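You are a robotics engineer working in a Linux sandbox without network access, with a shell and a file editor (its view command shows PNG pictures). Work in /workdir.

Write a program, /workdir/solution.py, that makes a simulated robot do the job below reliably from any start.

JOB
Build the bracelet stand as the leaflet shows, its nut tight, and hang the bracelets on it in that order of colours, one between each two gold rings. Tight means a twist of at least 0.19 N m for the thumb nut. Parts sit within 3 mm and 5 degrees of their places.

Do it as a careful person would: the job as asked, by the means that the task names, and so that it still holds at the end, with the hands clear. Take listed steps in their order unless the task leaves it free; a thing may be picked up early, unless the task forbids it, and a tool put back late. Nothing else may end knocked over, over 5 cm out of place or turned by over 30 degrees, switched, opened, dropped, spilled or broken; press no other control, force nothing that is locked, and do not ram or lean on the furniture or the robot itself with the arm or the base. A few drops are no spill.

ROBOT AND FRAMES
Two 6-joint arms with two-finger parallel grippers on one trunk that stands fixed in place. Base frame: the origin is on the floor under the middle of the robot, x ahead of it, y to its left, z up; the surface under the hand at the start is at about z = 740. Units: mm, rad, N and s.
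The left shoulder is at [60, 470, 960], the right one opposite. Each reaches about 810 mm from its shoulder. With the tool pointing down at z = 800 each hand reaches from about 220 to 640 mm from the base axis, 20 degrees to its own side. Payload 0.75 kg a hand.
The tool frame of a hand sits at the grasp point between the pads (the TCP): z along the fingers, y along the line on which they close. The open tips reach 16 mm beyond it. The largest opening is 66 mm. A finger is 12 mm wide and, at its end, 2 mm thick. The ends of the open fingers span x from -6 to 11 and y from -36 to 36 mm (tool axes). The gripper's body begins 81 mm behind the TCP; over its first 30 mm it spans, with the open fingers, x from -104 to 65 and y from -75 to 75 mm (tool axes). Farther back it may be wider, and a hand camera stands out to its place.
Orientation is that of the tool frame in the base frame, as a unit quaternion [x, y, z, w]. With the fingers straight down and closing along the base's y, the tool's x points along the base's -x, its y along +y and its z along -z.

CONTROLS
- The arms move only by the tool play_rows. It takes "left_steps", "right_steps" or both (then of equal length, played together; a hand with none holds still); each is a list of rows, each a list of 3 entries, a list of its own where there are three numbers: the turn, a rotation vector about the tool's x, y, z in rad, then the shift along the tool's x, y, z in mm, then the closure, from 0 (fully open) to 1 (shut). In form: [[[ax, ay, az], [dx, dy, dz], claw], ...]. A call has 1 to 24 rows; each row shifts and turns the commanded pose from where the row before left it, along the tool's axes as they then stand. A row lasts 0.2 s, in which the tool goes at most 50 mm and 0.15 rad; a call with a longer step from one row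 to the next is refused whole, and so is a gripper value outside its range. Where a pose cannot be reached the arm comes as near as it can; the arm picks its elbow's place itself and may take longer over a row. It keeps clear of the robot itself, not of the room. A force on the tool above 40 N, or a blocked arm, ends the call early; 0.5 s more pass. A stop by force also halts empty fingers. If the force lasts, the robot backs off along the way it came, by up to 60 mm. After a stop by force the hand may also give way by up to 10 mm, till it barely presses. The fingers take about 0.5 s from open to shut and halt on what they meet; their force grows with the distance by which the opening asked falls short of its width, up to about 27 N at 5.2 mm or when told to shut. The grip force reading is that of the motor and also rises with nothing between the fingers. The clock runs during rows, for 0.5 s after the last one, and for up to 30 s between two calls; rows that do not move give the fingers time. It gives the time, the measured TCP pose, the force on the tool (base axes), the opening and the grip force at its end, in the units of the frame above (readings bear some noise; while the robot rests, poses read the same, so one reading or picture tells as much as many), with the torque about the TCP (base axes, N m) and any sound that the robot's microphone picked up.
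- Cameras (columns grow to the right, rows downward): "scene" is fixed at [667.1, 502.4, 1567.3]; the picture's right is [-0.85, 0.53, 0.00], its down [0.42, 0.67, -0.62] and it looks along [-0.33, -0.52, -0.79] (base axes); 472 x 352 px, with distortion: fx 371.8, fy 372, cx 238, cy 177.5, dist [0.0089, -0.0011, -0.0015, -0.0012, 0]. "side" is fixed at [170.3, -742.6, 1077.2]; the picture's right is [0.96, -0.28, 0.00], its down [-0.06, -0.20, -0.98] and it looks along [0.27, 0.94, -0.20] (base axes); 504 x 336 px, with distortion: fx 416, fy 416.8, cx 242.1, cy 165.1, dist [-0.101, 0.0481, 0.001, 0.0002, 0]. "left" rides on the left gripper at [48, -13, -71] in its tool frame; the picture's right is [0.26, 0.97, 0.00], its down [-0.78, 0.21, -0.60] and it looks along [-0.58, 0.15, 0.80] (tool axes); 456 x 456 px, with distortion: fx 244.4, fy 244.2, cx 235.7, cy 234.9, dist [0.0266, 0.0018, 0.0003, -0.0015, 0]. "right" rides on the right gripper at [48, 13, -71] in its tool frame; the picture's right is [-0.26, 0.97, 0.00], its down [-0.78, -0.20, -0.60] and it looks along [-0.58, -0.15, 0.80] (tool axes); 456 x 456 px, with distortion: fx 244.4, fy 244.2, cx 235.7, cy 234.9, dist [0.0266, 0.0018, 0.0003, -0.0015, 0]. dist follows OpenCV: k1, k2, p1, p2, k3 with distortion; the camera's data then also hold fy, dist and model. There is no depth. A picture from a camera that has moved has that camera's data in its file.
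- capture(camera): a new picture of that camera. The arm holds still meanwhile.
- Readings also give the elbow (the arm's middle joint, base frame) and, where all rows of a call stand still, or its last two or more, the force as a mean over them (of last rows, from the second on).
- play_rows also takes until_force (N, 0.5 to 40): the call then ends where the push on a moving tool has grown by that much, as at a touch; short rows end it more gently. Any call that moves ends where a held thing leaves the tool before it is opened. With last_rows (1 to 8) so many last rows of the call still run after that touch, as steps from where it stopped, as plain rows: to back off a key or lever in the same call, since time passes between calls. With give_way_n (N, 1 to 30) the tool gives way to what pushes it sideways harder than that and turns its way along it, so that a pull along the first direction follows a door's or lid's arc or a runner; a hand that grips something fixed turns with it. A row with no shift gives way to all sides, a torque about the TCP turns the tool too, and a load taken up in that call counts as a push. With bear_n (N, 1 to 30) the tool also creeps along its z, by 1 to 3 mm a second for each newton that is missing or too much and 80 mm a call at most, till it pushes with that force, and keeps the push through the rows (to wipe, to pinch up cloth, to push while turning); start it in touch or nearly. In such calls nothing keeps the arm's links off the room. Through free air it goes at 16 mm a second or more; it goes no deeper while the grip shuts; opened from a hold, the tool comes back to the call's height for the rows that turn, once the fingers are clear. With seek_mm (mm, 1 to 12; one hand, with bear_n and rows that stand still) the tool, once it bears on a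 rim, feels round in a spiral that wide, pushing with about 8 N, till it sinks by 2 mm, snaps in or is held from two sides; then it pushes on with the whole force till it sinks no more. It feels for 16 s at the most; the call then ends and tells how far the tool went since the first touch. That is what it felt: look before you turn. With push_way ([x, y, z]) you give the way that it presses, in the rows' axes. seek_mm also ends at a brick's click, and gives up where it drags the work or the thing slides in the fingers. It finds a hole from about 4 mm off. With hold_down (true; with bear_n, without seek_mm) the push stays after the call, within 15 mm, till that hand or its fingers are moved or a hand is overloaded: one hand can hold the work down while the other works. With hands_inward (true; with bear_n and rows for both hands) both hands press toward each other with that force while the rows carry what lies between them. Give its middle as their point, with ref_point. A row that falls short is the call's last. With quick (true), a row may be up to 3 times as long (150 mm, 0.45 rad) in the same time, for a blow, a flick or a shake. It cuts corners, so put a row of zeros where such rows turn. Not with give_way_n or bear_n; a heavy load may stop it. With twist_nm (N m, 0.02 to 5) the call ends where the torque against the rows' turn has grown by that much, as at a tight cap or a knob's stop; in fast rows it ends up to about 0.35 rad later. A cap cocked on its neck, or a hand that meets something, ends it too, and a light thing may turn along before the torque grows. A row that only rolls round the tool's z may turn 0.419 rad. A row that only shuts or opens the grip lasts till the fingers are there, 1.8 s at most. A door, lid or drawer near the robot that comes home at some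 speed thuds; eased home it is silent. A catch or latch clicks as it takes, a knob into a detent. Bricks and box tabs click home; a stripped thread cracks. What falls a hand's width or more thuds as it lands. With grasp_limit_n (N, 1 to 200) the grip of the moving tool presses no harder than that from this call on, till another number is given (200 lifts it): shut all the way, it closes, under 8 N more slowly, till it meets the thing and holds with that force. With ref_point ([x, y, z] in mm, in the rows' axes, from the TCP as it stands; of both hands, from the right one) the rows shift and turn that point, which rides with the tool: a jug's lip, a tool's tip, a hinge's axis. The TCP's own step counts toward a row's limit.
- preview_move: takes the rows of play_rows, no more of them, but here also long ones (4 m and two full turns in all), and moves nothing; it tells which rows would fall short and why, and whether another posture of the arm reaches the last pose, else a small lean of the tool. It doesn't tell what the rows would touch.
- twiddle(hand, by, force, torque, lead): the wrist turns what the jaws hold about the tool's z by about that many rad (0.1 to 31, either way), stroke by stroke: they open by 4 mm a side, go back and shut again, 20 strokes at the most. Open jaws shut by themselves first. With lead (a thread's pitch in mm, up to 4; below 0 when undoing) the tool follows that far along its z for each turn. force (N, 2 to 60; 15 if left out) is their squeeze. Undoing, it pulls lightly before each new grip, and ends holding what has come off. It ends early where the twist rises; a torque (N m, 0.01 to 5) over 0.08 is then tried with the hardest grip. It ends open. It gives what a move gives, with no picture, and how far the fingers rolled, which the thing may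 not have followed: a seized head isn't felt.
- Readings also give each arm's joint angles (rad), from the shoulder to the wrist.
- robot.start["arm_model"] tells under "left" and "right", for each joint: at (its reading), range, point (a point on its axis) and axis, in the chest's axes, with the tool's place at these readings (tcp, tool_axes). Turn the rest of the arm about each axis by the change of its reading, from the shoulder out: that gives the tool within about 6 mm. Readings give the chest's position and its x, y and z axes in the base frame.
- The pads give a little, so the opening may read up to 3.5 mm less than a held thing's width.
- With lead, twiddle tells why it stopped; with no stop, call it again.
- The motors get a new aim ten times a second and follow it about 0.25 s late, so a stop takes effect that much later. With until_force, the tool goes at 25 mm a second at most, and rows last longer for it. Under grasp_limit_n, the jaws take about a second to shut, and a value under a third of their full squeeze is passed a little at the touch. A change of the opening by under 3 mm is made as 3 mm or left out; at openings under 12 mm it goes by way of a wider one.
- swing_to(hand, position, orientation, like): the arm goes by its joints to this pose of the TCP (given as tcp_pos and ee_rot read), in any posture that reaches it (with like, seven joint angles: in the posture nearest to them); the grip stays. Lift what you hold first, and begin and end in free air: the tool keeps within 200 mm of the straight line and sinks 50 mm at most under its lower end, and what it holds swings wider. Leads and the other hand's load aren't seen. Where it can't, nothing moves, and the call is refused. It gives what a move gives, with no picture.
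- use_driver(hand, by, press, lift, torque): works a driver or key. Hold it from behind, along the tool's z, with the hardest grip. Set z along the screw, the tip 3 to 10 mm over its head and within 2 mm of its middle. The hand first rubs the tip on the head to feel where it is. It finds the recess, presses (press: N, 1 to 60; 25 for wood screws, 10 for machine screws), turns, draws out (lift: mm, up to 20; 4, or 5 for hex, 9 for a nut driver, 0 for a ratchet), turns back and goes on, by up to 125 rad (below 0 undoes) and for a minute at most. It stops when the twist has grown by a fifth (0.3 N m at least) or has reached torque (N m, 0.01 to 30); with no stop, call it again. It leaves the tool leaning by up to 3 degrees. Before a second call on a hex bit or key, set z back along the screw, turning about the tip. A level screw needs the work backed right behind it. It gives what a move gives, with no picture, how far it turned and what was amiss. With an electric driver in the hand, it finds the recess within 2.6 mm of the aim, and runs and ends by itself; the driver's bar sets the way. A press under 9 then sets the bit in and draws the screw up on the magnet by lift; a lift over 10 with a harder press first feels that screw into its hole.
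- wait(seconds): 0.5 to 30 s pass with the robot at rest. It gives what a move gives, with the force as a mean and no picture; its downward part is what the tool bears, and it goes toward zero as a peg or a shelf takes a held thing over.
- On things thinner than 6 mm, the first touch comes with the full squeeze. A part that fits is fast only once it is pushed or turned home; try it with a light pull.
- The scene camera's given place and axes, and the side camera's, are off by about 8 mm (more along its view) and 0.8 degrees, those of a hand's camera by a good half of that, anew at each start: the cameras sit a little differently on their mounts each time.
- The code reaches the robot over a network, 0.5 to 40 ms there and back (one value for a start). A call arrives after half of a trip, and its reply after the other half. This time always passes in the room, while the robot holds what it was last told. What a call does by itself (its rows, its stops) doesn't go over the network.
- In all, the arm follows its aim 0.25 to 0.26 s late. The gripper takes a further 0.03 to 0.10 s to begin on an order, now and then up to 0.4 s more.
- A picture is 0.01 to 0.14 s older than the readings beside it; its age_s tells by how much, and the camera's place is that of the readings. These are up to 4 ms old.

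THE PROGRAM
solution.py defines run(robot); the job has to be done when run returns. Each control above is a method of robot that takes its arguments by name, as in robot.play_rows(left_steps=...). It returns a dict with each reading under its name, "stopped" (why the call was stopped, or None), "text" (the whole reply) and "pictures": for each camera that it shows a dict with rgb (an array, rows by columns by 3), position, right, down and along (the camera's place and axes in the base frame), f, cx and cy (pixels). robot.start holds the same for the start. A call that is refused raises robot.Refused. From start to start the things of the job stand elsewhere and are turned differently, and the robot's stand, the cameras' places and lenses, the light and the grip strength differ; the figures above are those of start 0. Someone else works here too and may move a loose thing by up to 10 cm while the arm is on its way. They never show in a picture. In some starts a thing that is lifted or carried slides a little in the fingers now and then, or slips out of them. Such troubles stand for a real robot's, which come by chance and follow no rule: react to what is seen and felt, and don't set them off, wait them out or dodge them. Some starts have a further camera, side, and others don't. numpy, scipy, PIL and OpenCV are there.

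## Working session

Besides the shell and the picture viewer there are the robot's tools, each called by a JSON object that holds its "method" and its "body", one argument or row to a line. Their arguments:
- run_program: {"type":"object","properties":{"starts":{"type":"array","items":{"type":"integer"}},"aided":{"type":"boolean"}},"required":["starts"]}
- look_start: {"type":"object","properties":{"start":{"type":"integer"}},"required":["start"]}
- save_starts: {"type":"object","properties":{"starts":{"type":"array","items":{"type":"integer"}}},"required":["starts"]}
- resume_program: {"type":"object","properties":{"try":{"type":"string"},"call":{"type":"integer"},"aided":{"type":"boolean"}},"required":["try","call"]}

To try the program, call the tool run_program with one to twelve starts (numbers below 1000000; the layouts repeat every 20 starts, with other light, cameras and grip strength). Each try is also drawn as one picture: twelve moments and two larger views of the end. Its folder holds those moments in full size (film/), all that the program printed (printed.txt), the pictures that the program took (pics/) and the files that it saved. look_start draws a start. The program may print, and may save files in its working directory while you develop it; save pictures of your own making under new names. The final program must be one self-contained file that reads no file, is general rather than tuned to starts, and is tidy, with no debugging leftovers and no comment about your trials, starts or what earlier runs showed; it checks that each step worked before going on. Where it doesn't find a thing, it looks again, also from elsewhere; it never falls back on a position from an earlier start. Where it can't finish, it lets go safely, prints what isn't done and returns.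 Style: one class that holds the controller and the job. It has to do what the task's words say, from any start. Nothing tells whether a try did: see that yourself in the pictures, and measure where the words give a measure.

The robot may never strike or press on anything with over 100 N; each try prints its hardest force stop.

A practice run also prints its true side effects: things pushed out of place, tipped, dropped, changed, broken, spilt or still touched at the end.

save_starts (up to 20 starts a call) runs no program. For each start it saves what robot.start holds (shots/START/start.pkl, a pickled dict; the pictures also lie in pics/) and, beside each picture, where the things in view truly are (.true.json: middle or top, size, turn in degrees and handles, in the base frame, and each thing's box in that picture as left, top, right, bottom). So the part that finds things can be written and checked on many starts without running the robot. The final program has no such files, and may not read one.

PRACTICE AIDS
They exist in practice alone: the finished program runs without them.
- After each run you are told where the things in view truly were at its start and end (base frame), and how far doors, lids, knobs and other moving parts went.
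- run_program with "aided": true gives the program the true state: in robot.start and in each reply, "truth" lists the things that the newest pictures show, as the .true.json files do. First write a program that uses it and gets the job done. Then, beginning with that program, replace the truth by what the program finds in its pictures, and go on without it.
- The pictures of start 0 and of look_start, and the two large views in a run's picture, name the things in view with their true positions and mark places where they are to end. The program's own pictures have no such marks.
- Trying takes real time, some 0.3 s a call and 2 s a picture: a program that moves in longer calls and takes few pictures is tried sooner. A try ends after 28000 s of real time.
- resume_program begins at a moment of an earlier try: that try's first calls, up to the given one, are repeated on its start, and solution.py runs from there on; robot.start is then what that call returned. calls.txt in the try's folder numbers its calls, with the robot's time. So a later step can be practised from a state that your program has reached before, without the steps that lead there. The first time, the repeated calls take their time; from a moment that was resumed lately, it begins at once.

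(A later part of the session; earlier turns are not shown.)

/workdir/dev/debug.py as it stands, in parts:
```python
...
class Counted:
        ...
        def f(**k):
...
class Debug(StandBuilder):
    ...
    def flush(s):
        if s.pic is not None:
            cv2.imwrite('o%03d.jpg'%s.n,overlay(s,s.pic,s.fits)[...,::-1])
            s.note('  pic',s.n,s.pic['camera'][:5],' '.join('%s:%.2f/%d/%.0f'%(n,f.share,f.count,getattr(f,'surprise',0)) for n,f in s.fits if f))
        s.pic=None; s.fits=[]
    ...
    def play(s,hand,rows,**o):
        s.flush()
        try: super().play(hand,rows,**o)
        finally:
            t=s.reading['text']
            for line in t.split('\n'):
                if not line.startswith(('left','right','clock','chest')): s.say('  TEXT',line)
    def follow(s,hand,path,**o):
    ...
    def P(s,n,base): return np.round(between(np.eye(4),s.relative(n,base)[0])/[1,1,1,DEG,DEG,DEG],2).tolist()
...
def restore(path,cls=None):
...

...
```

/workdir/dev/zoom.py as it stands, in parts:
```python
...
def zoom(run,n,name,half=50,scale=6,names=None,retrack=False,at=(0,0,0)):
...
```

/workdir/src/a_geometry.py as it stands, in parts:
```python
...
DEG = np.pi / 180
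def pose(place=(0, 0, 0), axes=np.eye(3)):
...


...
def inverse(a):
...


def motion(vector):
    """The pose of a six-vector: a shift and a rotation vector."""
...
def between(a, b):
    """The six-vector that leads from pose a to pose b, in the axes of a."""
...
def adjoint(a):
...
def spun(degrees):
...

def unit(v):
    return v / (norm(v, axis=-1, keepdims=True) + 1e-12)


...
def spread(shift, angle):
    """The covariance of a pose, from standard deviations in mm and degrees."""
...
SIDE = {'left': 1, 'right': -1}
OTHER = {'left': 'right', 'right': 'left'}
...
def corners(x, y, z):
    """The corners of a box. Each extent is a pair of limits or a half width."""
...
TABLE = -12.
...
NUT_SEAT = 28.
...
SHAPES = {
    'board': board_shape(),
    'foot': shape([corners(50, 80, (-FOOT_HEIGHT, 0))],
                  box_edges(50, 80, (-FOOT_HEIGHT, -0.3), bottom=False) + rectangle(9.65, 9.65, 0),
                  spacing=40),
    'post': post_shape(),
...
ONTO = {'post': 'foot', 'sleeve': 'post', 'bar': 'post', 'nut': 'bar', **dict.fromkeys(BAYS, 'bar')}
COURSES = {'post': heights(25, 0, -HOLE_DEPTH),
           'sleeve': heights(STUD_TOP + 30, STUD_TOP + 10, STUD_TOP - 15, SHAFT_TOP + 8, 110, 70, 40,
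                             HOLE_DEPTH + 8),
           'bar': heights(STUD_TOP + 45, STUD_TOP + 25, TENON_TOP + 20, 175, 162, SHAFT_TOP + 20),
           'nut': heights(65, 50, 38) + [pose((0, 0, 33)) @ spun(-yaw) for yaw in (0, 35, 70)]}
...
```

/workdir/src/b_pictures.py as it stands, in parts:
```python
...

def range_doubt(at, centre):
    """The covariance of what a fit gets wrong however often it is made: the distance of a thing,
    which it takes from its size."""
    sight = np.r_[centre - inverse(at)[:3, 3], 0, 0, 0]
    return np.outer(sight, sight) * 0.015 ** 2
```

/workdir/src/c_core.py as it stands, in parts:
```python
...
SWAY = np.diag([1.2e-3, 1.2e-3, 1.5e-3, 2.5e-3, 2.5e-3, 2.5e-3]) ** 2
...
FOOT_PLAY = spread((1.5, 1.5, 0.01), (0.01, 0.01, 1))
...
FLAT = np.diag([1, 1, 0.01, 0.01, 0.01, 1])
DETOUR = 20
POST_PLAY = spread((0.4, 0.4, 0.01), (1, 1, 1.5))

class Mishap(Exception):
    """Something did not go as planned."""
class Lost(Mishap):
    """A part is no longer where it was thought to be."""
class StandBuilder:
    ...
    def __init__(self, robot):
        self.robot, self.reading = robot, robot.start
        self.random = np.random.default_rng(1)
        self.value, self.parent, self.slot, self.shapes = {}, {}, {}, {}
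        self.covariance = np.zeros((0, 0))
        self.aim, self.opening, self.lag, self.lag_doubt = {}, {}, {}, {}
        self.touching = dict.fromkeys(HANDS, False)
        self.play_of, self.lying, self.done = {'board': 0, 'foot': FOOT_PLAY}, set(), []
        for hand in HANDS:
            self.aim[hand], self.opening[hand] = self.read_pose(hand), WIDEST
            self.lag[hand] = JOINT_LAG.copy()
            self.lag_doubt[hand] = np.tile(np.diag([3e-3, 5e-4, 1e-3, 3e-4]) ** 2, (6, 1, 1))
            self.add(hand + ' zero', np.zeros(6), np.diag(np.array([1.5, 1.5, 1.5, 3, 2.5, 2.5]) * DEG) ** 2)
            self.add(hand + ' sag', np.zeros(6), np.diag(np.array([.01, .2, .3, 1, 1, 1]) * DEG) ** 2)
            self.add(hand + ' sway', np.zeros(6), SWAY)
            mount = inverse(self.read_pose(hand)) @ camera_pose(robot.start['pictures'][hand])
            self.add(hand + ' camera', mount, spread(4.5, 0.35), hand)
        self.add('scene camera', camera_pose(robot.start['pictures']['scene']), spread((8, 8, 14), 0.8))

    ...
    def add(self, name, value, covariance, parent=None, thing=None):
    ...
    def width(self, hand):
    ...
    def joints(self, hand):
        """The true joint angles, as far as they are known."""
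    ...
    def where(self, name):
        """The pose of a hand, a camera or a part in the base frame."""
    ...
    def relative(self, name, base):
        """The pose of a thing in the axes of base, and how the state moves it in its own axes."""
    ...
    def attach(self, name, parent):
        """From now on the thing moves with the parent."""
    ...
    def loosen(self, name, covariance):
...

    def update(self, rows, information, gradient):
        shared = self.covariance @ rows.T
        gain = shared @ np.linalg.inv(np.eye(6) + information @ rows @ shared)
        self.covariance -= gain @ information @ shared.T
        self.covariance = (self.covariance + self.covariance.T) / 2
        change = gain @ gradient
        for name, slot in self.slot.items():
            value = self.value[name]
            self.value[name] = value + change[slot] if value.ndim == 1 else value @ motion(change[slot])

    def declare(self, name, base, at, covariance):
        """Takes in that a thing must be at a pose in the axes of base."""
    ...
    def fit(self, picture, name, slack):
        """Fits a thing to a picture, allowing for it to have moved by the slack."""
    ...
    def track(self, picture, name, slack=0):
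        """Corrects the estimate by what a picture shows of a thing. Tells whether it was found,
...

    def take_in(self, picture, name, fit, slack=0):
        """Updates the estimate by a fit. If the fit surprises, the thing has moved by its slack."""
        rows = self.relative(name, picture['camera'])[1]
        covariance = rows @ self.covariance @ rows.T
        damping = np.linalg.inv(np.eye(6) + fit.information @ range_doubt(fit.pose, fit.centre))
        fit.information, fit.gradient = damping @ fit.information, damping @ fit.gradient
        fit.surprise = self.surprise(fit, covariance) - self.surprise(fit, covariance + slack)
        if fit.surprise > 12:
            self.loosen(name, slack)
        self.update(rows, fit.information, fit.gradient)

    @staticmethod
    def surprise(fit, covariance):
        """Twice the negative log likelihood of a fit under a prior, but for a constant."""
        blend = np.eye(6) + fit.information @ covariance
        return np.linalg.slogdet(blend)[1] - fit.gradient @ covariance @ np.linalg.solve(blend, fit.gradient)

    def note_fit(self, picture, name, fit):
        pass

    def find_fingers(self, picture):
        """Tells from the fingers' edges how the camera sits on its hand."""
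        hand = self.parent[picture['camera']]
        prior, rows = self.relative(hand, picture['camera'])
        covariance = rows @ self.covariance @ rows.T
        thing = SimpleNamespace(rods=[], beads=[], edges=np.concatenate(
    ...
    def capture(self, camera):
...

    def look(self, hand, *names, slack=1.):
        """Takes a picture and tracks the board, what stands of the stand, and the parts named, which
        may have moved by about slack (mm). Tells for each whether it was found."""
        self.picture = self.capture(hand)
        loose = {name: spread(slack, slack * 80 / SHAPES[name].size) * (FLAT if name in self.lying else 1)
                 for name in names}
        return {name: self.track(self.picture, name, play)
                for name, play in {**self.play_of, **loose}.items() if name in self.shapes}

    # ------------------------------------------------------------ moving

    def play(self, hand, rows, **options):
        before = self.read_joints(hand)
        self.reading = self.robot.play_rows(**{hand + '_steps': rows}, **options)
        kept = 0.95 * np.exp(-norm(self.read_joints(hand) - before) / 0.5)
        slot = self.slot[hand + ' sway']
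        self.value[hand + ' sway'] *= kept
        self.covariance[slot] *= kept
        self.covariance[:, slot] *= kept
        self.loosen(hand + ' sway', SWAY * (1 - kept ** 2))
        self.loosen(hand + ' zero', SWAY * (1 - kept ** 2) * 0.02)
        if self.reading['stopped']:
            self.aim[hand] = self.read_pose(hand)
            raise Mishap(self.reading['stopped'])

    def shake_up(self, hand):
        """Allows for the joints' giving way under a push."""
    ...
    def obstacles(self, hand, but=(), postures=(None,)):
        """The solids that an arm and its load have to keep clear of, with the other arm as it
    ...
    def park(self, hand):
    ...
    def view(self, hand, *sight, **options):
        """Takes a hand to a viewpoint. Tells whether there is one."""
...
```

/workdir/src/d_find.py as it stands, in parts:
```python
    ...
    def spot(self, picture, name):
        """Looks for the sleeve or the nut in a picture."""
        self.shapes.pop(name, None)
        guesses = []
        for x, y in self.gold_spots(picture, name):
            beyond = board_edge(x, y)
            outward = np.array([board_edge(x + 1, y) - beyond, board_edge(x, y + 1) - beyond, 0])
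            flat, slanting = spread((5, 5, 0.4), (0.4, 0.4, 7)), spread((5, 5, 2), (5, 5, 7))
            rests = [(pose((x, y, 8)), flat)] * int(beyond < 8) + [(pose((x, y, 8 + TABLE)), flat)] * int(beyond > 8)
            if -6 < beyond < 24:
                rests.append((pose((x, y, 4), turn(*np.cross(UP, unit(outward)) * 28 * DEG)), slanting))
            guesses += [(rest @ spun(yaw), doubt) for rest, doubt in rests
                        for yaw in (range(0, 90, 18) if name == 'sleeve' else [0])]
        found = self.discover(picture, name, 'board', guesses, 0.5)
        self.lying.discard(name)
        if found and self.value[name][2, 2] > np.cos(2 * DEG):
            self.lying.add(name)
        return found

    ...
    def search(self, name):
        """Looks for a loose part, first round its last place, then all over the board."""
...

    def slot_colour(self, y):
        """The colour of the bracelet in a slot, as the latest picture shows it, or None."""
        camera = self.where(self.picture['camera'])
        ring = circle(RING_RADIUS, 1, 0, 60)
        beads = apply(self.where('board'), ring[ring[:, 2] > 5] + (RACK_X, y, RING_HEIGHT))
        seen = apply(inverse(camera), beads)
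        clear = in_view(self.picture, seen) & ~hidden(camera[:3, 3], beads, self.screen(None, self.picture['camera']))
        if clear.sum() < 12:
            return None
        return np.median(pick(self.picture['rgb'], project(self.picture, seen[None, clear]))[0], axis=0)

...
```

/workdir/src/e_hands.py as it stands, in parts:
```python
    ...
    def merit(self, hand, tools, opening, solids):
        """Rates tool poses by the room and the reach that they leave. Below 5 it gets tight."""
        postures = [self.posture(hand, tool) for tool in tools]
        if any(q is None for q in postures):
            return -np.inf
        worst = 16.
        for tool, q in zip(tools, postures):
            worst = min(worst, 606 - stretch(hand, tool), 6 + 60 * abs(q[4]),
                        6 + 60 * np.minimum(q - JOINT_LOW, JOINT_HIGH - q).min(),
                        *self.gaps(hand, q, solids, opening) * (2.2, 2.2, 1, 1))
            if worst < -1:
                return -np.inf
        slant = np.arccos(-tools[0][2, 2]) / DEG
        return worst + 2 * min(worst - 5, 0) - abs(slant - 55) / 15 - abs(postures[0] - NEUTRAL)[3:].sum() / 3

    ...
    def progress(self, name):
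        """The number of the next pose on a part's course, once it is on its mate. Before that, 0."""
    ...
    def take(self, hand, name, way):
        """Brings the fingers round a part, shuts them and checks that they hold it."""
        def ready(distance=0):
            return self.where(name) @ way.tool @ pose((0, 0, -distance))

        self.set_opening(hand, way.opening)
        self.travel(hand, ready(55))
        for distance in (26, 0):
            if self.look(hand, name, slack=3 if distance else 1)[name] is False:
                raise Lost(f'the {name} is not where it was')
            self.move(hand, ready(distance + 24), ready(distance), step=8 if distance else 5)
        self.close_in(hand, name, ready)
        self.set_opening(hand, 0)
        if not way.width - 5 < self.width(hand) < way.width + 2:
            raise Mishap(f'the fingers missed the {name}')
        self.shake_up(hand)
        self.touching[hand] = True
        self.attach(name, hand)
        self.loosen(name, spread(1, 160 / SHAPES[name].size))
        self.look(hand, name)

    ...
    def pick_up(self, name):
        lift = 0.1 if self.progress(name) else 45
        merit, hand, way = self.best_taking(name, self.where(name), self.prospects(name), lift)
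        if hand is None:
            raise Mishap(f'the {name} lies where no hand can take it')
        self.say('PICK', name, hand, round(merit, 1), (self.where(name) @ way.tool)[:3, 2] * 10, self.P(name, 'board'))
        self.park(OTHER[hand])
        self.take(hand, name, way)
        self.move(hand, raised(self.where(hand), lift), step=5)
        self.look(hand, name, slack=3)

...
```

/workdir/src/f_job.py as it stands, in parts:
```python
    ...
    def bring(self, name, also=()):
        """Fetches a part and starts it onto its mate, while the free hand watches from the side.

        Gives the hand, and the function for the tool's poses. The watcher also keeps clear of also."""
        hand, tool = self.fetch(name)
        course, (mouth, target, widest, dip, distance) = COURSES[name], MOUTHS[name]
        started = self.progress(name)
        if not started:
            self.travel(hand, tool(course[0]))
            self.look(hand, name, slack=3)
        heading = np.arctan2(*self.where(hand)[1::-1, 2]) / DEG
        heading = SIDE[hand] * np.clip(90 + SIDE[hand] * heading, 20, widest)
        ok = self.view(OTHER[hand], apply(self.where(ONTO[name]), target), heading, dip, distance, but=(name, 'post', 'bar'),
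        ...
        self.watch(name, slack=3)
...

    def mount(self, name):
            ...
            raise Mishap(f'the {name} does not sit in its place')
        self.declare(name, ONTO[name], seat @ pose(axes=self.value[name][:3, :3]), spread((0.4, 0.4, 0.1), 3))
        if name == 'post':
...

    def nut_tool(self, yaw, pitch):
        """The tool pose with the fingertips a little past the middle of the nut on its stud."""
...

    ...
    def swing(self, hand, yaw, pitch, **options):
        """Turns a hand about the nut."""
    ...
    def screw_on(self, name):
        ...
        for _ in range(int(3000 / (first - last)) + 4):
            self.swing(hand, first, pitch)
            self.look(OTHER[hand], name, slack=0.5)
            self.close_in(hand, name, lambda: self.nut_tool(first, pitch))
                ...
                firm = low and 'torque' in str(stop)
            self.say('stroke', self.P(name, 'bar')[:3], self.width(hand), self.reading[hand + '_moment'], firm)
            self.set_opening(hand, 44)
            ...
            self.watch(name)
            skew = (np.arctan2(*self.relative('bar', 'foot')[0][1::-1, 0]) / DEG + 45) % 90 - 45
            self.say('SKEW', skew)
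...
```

View /workdir/v/a.png

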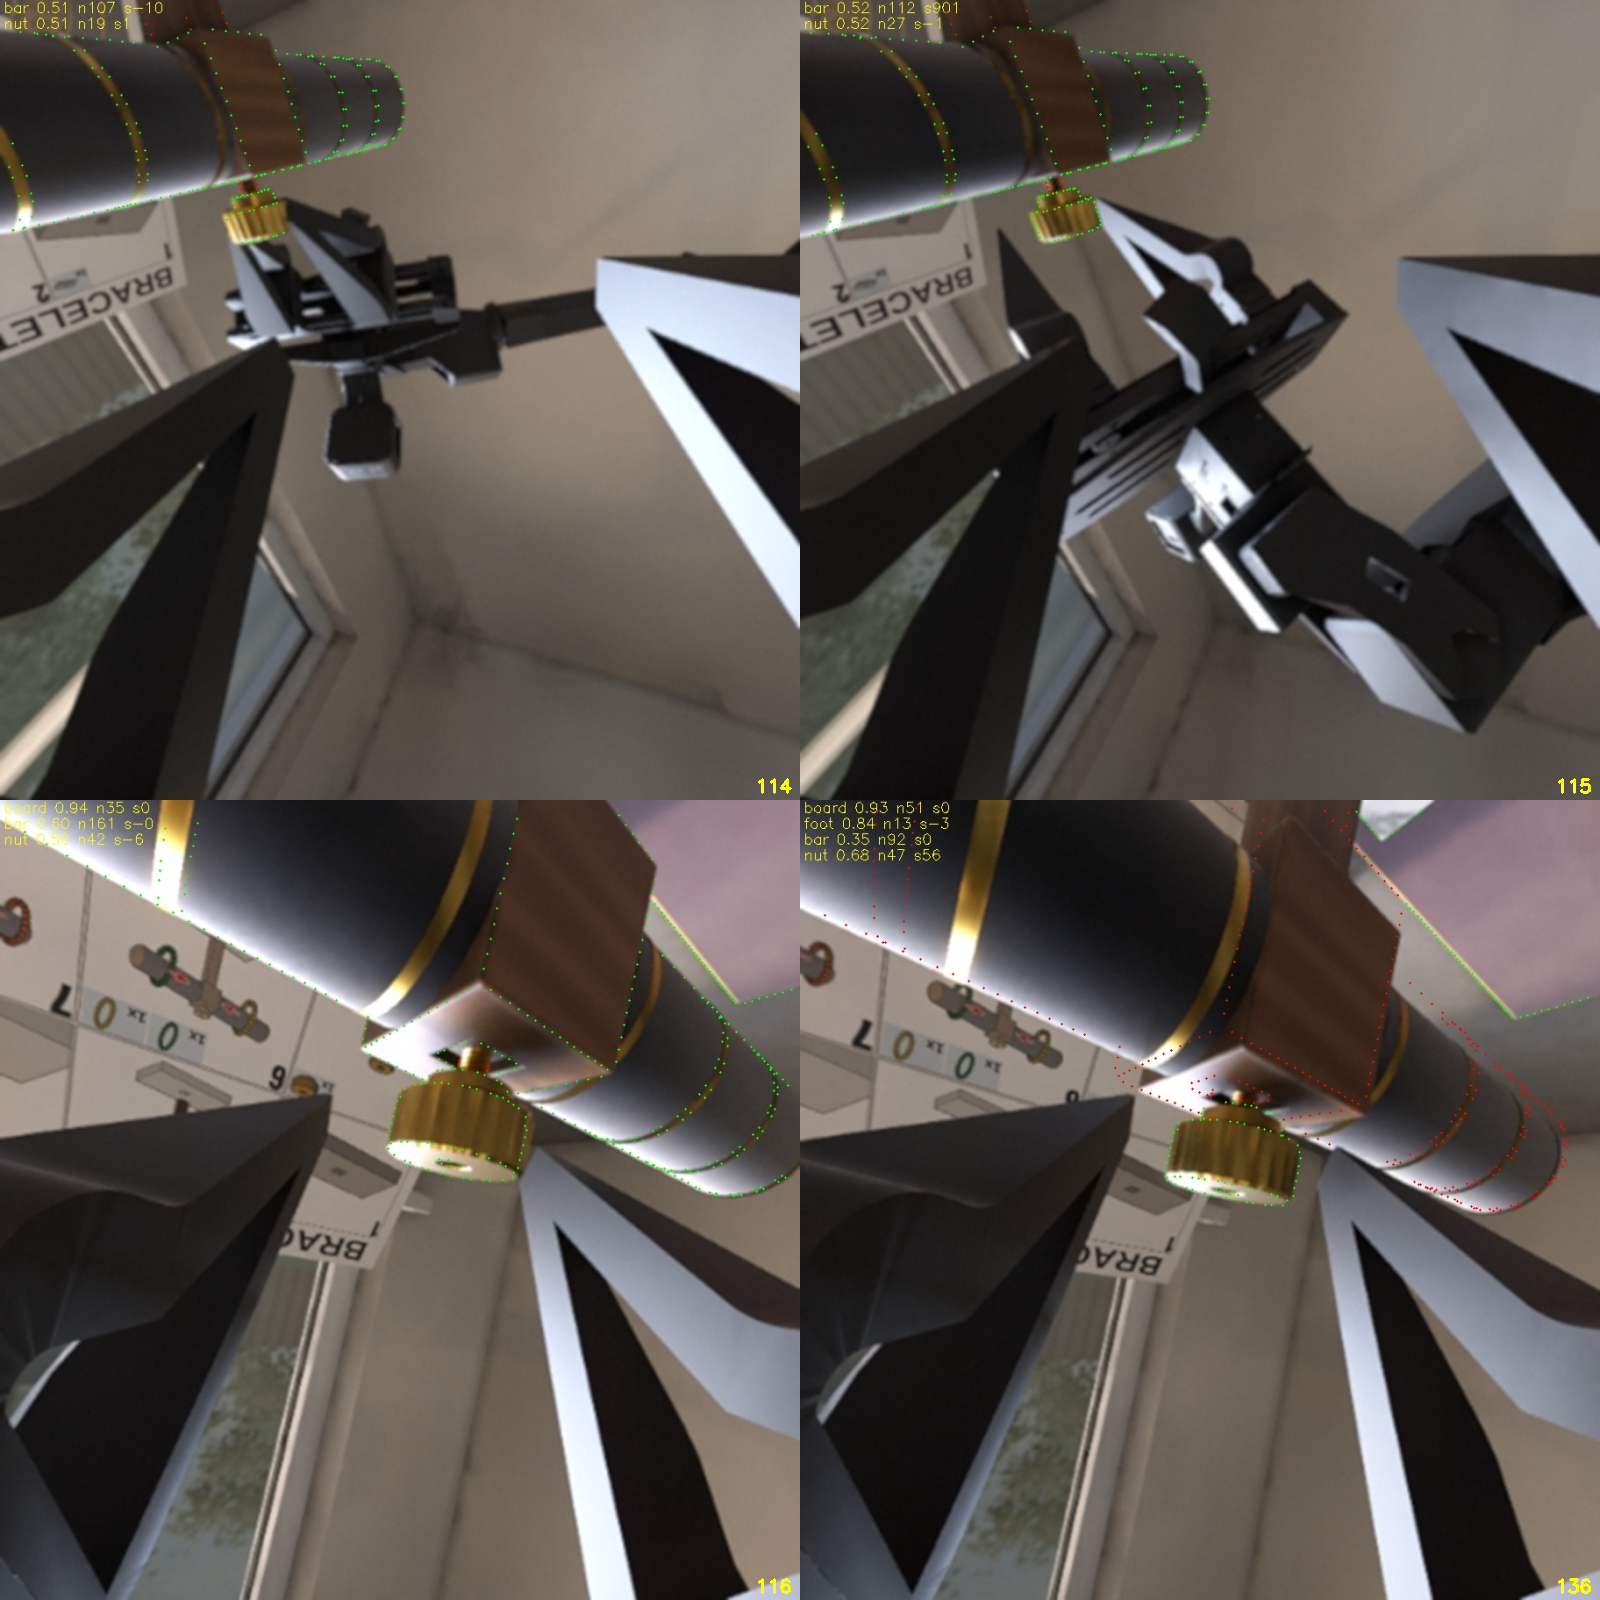

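```bash
cd /workdir; python3 - <<'E'
p='/workdir/src/c_core.py'; s=open(p).read()
s=s.replace("self.play_of, self.lying, self.done = {'board': 0, 'foot': FOOT_PLAY}, set(), []","self.seats, self.lying, self.done = {}, set(), []")
s=s.replace('''    def update(self, rows''','''    def fade(self, name, kept, rest, play):
        """Lets a thing stray round its rest, within its play."""
        slot, value = self.slot[name], self.value[name]
        self.value[name] = value * kept if rest is None else rest @ motion(between(rest, value) * kept)
        self.covariance[slot] *= kept
        self.covariance[:, slot] *= kept
        self.loosen(name, play * (1 - kept ** 2))

    def update(self, rows''')
old=s[s.index("        slot = self.slot[hand + ' sway']"):s.index("        if self.reading['stopped']:")]
s=s.replace(old,'''        self.fade(hand + ' sway', kept, None, SWAY)
        self.loosen(hand + ' zero', SWAY * (1 - kept ** 2) * 0.02)
        for name, seat in self.seats.items():
            self.fade(name, 0.8, *seat)
''')
old=s[s.index("    def take_in("):s.index("    def note_fit(")]
s=s.replace(old,'''    def take_in(self, picture, name, fit, slack=0):
        """Updates the estimate by a fit. If the fit surprises, the thing has moved by its slack.
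        If that does not explain it either, it counts for less."""
        rows = self.relative(name, picture['camera'])[1]
        covariance = rows @ self.covariance @ rows.T
        noise = np.linalg.inv(fit.information + np.linalg.inv(spread(100, 100)))
        error, noise = noise @ fit.gradient, noise + lasting_doubt(fit.pose, fit.centre)

        def misfit(doubt):
            return error @ np.linalg.solve(doubt, error)

        def surprise(doubt):
            return misfit(doubt) + np.linalg.slogdet(doubt)[1]

        fit.surprise = misfit(noise + covariance)
        if surprise(noise + covariance) - surprise(noise + covariance + slack) > 12:
            self.loosen(name, slack)
            covariance = covariance + slack
        fit.surprise2 = misfit(noise + covariance)
        while misfit(noise + covariance) > 20:
            noise = noise * 2
        information = np.linalg.inv(noise)
        self.update(rows, information, information @ error)

''')
old=s[s.index("    def look(self, hand, *names"):s.index("    # ------------------------------------------------------------ moving")]
s=s.replace(old,'''    def look(self, hand, *names, slack=1.):
        """Takes a picture and tracks the board, what stands of the stand, and the parts named, which
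        may have moved by about slack (mm). Tells for each whether it was found."""
        self.picture = self.capture(hand)
        if self.track(self.picture, 'board') is False:
            self.shake_up(hand)
            self.track(self.picture, 'board')
        slacks = {name: spread(slack, slack * 80 / SHAPES[name].size) * (FLAT if name in self.lying else 1)
                  for name in names}
        slacks = {'foot': FOOT_PLAY, **dict.fromkeys(self.seats, 0), **slacks}
        return {name: self.track(self.picture, name, slack) for name, slack in slacks.items() if name in self.shapes}

''')
s=s.replace("POST_PLAY = spread((0.4, 0.4, 0.01), (1, 1, 1.5))","POST_PLAY = spread((0.4, 0.4, 0.3), (1, 1, 2))")
open(p,'w').write(s)

p='/workdir/src/b_pictures.py'; s=open(p).read()
old=s[s.index("def range_doubt("):]
s=s.replace(old,'''def lasting_doubt(at, centre):
    """The covariance of what a fit gets wrong however many points it has: above all the distance
    of a thing, which it takes from its size."""
    sight, lever = np.r_[centre - inverse(at)[:3, 3], 0, 0, 0], adjoint(pose(centre))
    return np.outer(sight, sight) * 0.015 ** 2 + lever @ spread(0.12, 0.1) @ lever.T

''')
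open(p,'w').write(s)

p='/workdir/src/f_job.py'; s=open(p).read()
old=s[s.index("        self.declare(name, ONTO[name], seat"):s.index("    def nut_tool(")]
s=s.replace(old,'''        self.settle(name)

    def settle(self, name):
        """From now on a part is known to be in its seat, but for the play of the joints."""
        def squared(at):
            return spun(90 * round(yaw_of(at) / 90))

        rest = COURSES[name][-1] @ squared(self.value[name])
        self.add(name, rest, POST_PLAY if name == 'post' else spread(0.4, 1), ONTO[name])
        if name == 'post':
            self.seats = {'post': (rest, POST_PLAY)}
        if name == 'bar':
            lever = adjoint(inverse(rest))
            self.seats = {'bar': (self.seats['post'][0] @ rest, lever @ POST_PLAY @ lever.T),
                          'post': (inverse(rest), spread((0.5, 0.5, 0.1), (0.1, 0.1, 2)))}
            self.attach('sleeve', 'foot')
            self.add('bar', *self.seats['bar'], 'foot')
            self.add('post', *self.seats['post'], 'bar')

''')
s=s.replace("""            self.swing(hand, first, pitch)
""","""            height = max(self.value[name][2, 3] - 0.2, NUT_SEAT)
            self.add(name, pose((0, 0, height)), spread((0.6, 0.6, 0.3), 1), 'bar')
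            self.swing(hand, first, pitch)
""")
s=s.replace("skew = (np.arctan2(*self.relative('bar', 'foot')[0][1::-1, 0]) / DEG + 45) % 90 - 45","skew = (yaw_of(self.value['bar']) + 45) % 90 - 45")
s=s.replace("np.arctan2(*self.where(hand)[1::-1, 2]) / DEG","yaw_of(self.where(hand), 2)")
s=s.replace("self.P(name, 'bar')[:3], self.width(hand)","self.P(name, 'bar')[:3], self.P('bar', 'foot'), self.width(hand)")
open(p,'w').write(s)
p='/workdir/src/a_geometry.py'; s=open(p).read()
s=s.replace('''def unit(v):''','''def yaw_of(a, axis=0):
    """The heading of an axis of a pose, in degrees."""
    return np.arctan2(a[1, axis], a[0, axis]) / DEG


def unit(v):''')
open(p,'w').write(s)

p='/workdir/src/e_hands.py'; s=open(p).read()
s=s.replace("""                raise Lost(f'the {name} is not where it was')
""","""                raise Lost(f'the {name} is not where it was')
            if self.merit(hand, [ready(), ready(26)], way.opening, self.obstacles(hand, but=(name,))) < -25:
                raise Mishap(f'there is no room to take the {name}')
""")
s=s.replace("""        lift = 0.1 if self.progress(name) else 45
""","""        lift = 0.1 if self.progress(name) else 45
        if name in ('sleeve', 'nut') and self.parent[name] == 'board':
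            self.inspect(name)
""")
s=s.replace("if worst < -1:","if worst < -2:")
open(p,'w').write(s)

p='/workdir/src/d_find.py'; s=open(p).read()
s=s.replace("int(beyond < 8) + [(pose((x, y, 8 + TABLE)), flat)] * int(beyond > 8)","int(beyond < 12) + [(pose((x, y, 8 + TABLE)), flat)] * int(beyond > 0)")
s=s.replace('''    def slot_colour(''','''    def inspect(self, name):
        """Takes a closer look at how a small part lies."""
        place = self.where(name)[:3, 3]
        hand = 'left' if self.value[name][1, 3] > -40 else 'right'
        self.park(OTHER[hand])
        if self.view(hand, place + corners(14, 14, (8, 8)), -30 * SIDE[hand], 60, 150, but=(name,)):
            self.look(hand)
            if not self.spot(self.picture, name):
                self.search(name)

    def slot_colour(''')
open(p,'w').write(s)
p='/workdir/dev/debug.py'; s=open(p).read()
s=s.replace("'%s:%.2f/%d/%.0f'%(n,f.share,f.count,getattr(f,'surprise',0))","'%s:%.2f/%d/%.0f,%.0f'%(n,f.share,f.count,getattr(f,'surprise',0),getattr(f,'surprise2',0))")
s=s.replace("if not line.startswith(('left','right','clock','chest'))","if not line.startswith(('left','right','clock','chest','stops so far'))")
open(p,'w').write(s)
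E
dev/b.sh x_full.py; python3 -c "exec(open('solution.py').read())"; python3 - <<'E'
exec(open('/workdir/dev/zoom.py').read())
import glob
for n in range(1,12):
    b,pic=restore('/workdir/runs/029_start16/p%03d.pkl'%n)
    if 'board' not in b.shapes: continue
    b.say=lambda *a:None
    b.track(pic,'board')
    for m in ('sleeve','nut'):
        if b.spot(pic,m): print(n,m,b.P(m,'board'),b.dbg[:3])
E
```

```text
2 sleeve [-166.64, -3.46, -4.0, -0.15, -0.01, 61.43] [(2.35, 0.77, 42, [-167.0, 0.0, -4.0]), (2.31, 0.76, 41, [-167.0, 0.0, -4.0]), (2.26, 0.74, 42, [-167.0, 0.0, -4.0])]
2 nut [101.34, 225.59, 8.0, 0.02, -0.02, -0.05] [(1.49, 0.63, 18, [100.0, 225.0, 8.0]), (0.45, 0.25, 7, [-179.0, 12.0, -4.0])]
4 sleeve [-158.35, 7.12, -0.66, -3.08, -23.1, 62.22] [(1.56, 0.7, 14, [-149.0, 0.0, 4.0]), (1.43, 0.69, 12, [-149.0, 0.0, 4.0]), (0.99, 0.52, 8, [106.0, 219.0, 8.0])]
6 nut [100.43, 223.73, 8.02, -0.03, -0.13, -0.12] [(1.58, 0.55, 33, [100.0, 225.0, 8.0]), (0.81, 0.4, 11, [217.0, -102.0, -4.0])]
8 sleeve [95.0, 196.31, 8.1, -0.04, 0.07, 76.86] [(1.1, 0.53, 11, [100.0, 192.0, 8.0]), (0.97, 0.52, 8, [100.0, 192.0, 8.0]), (0.71, 0.37, 9, [100.0, 192.0, 8.0])]
```

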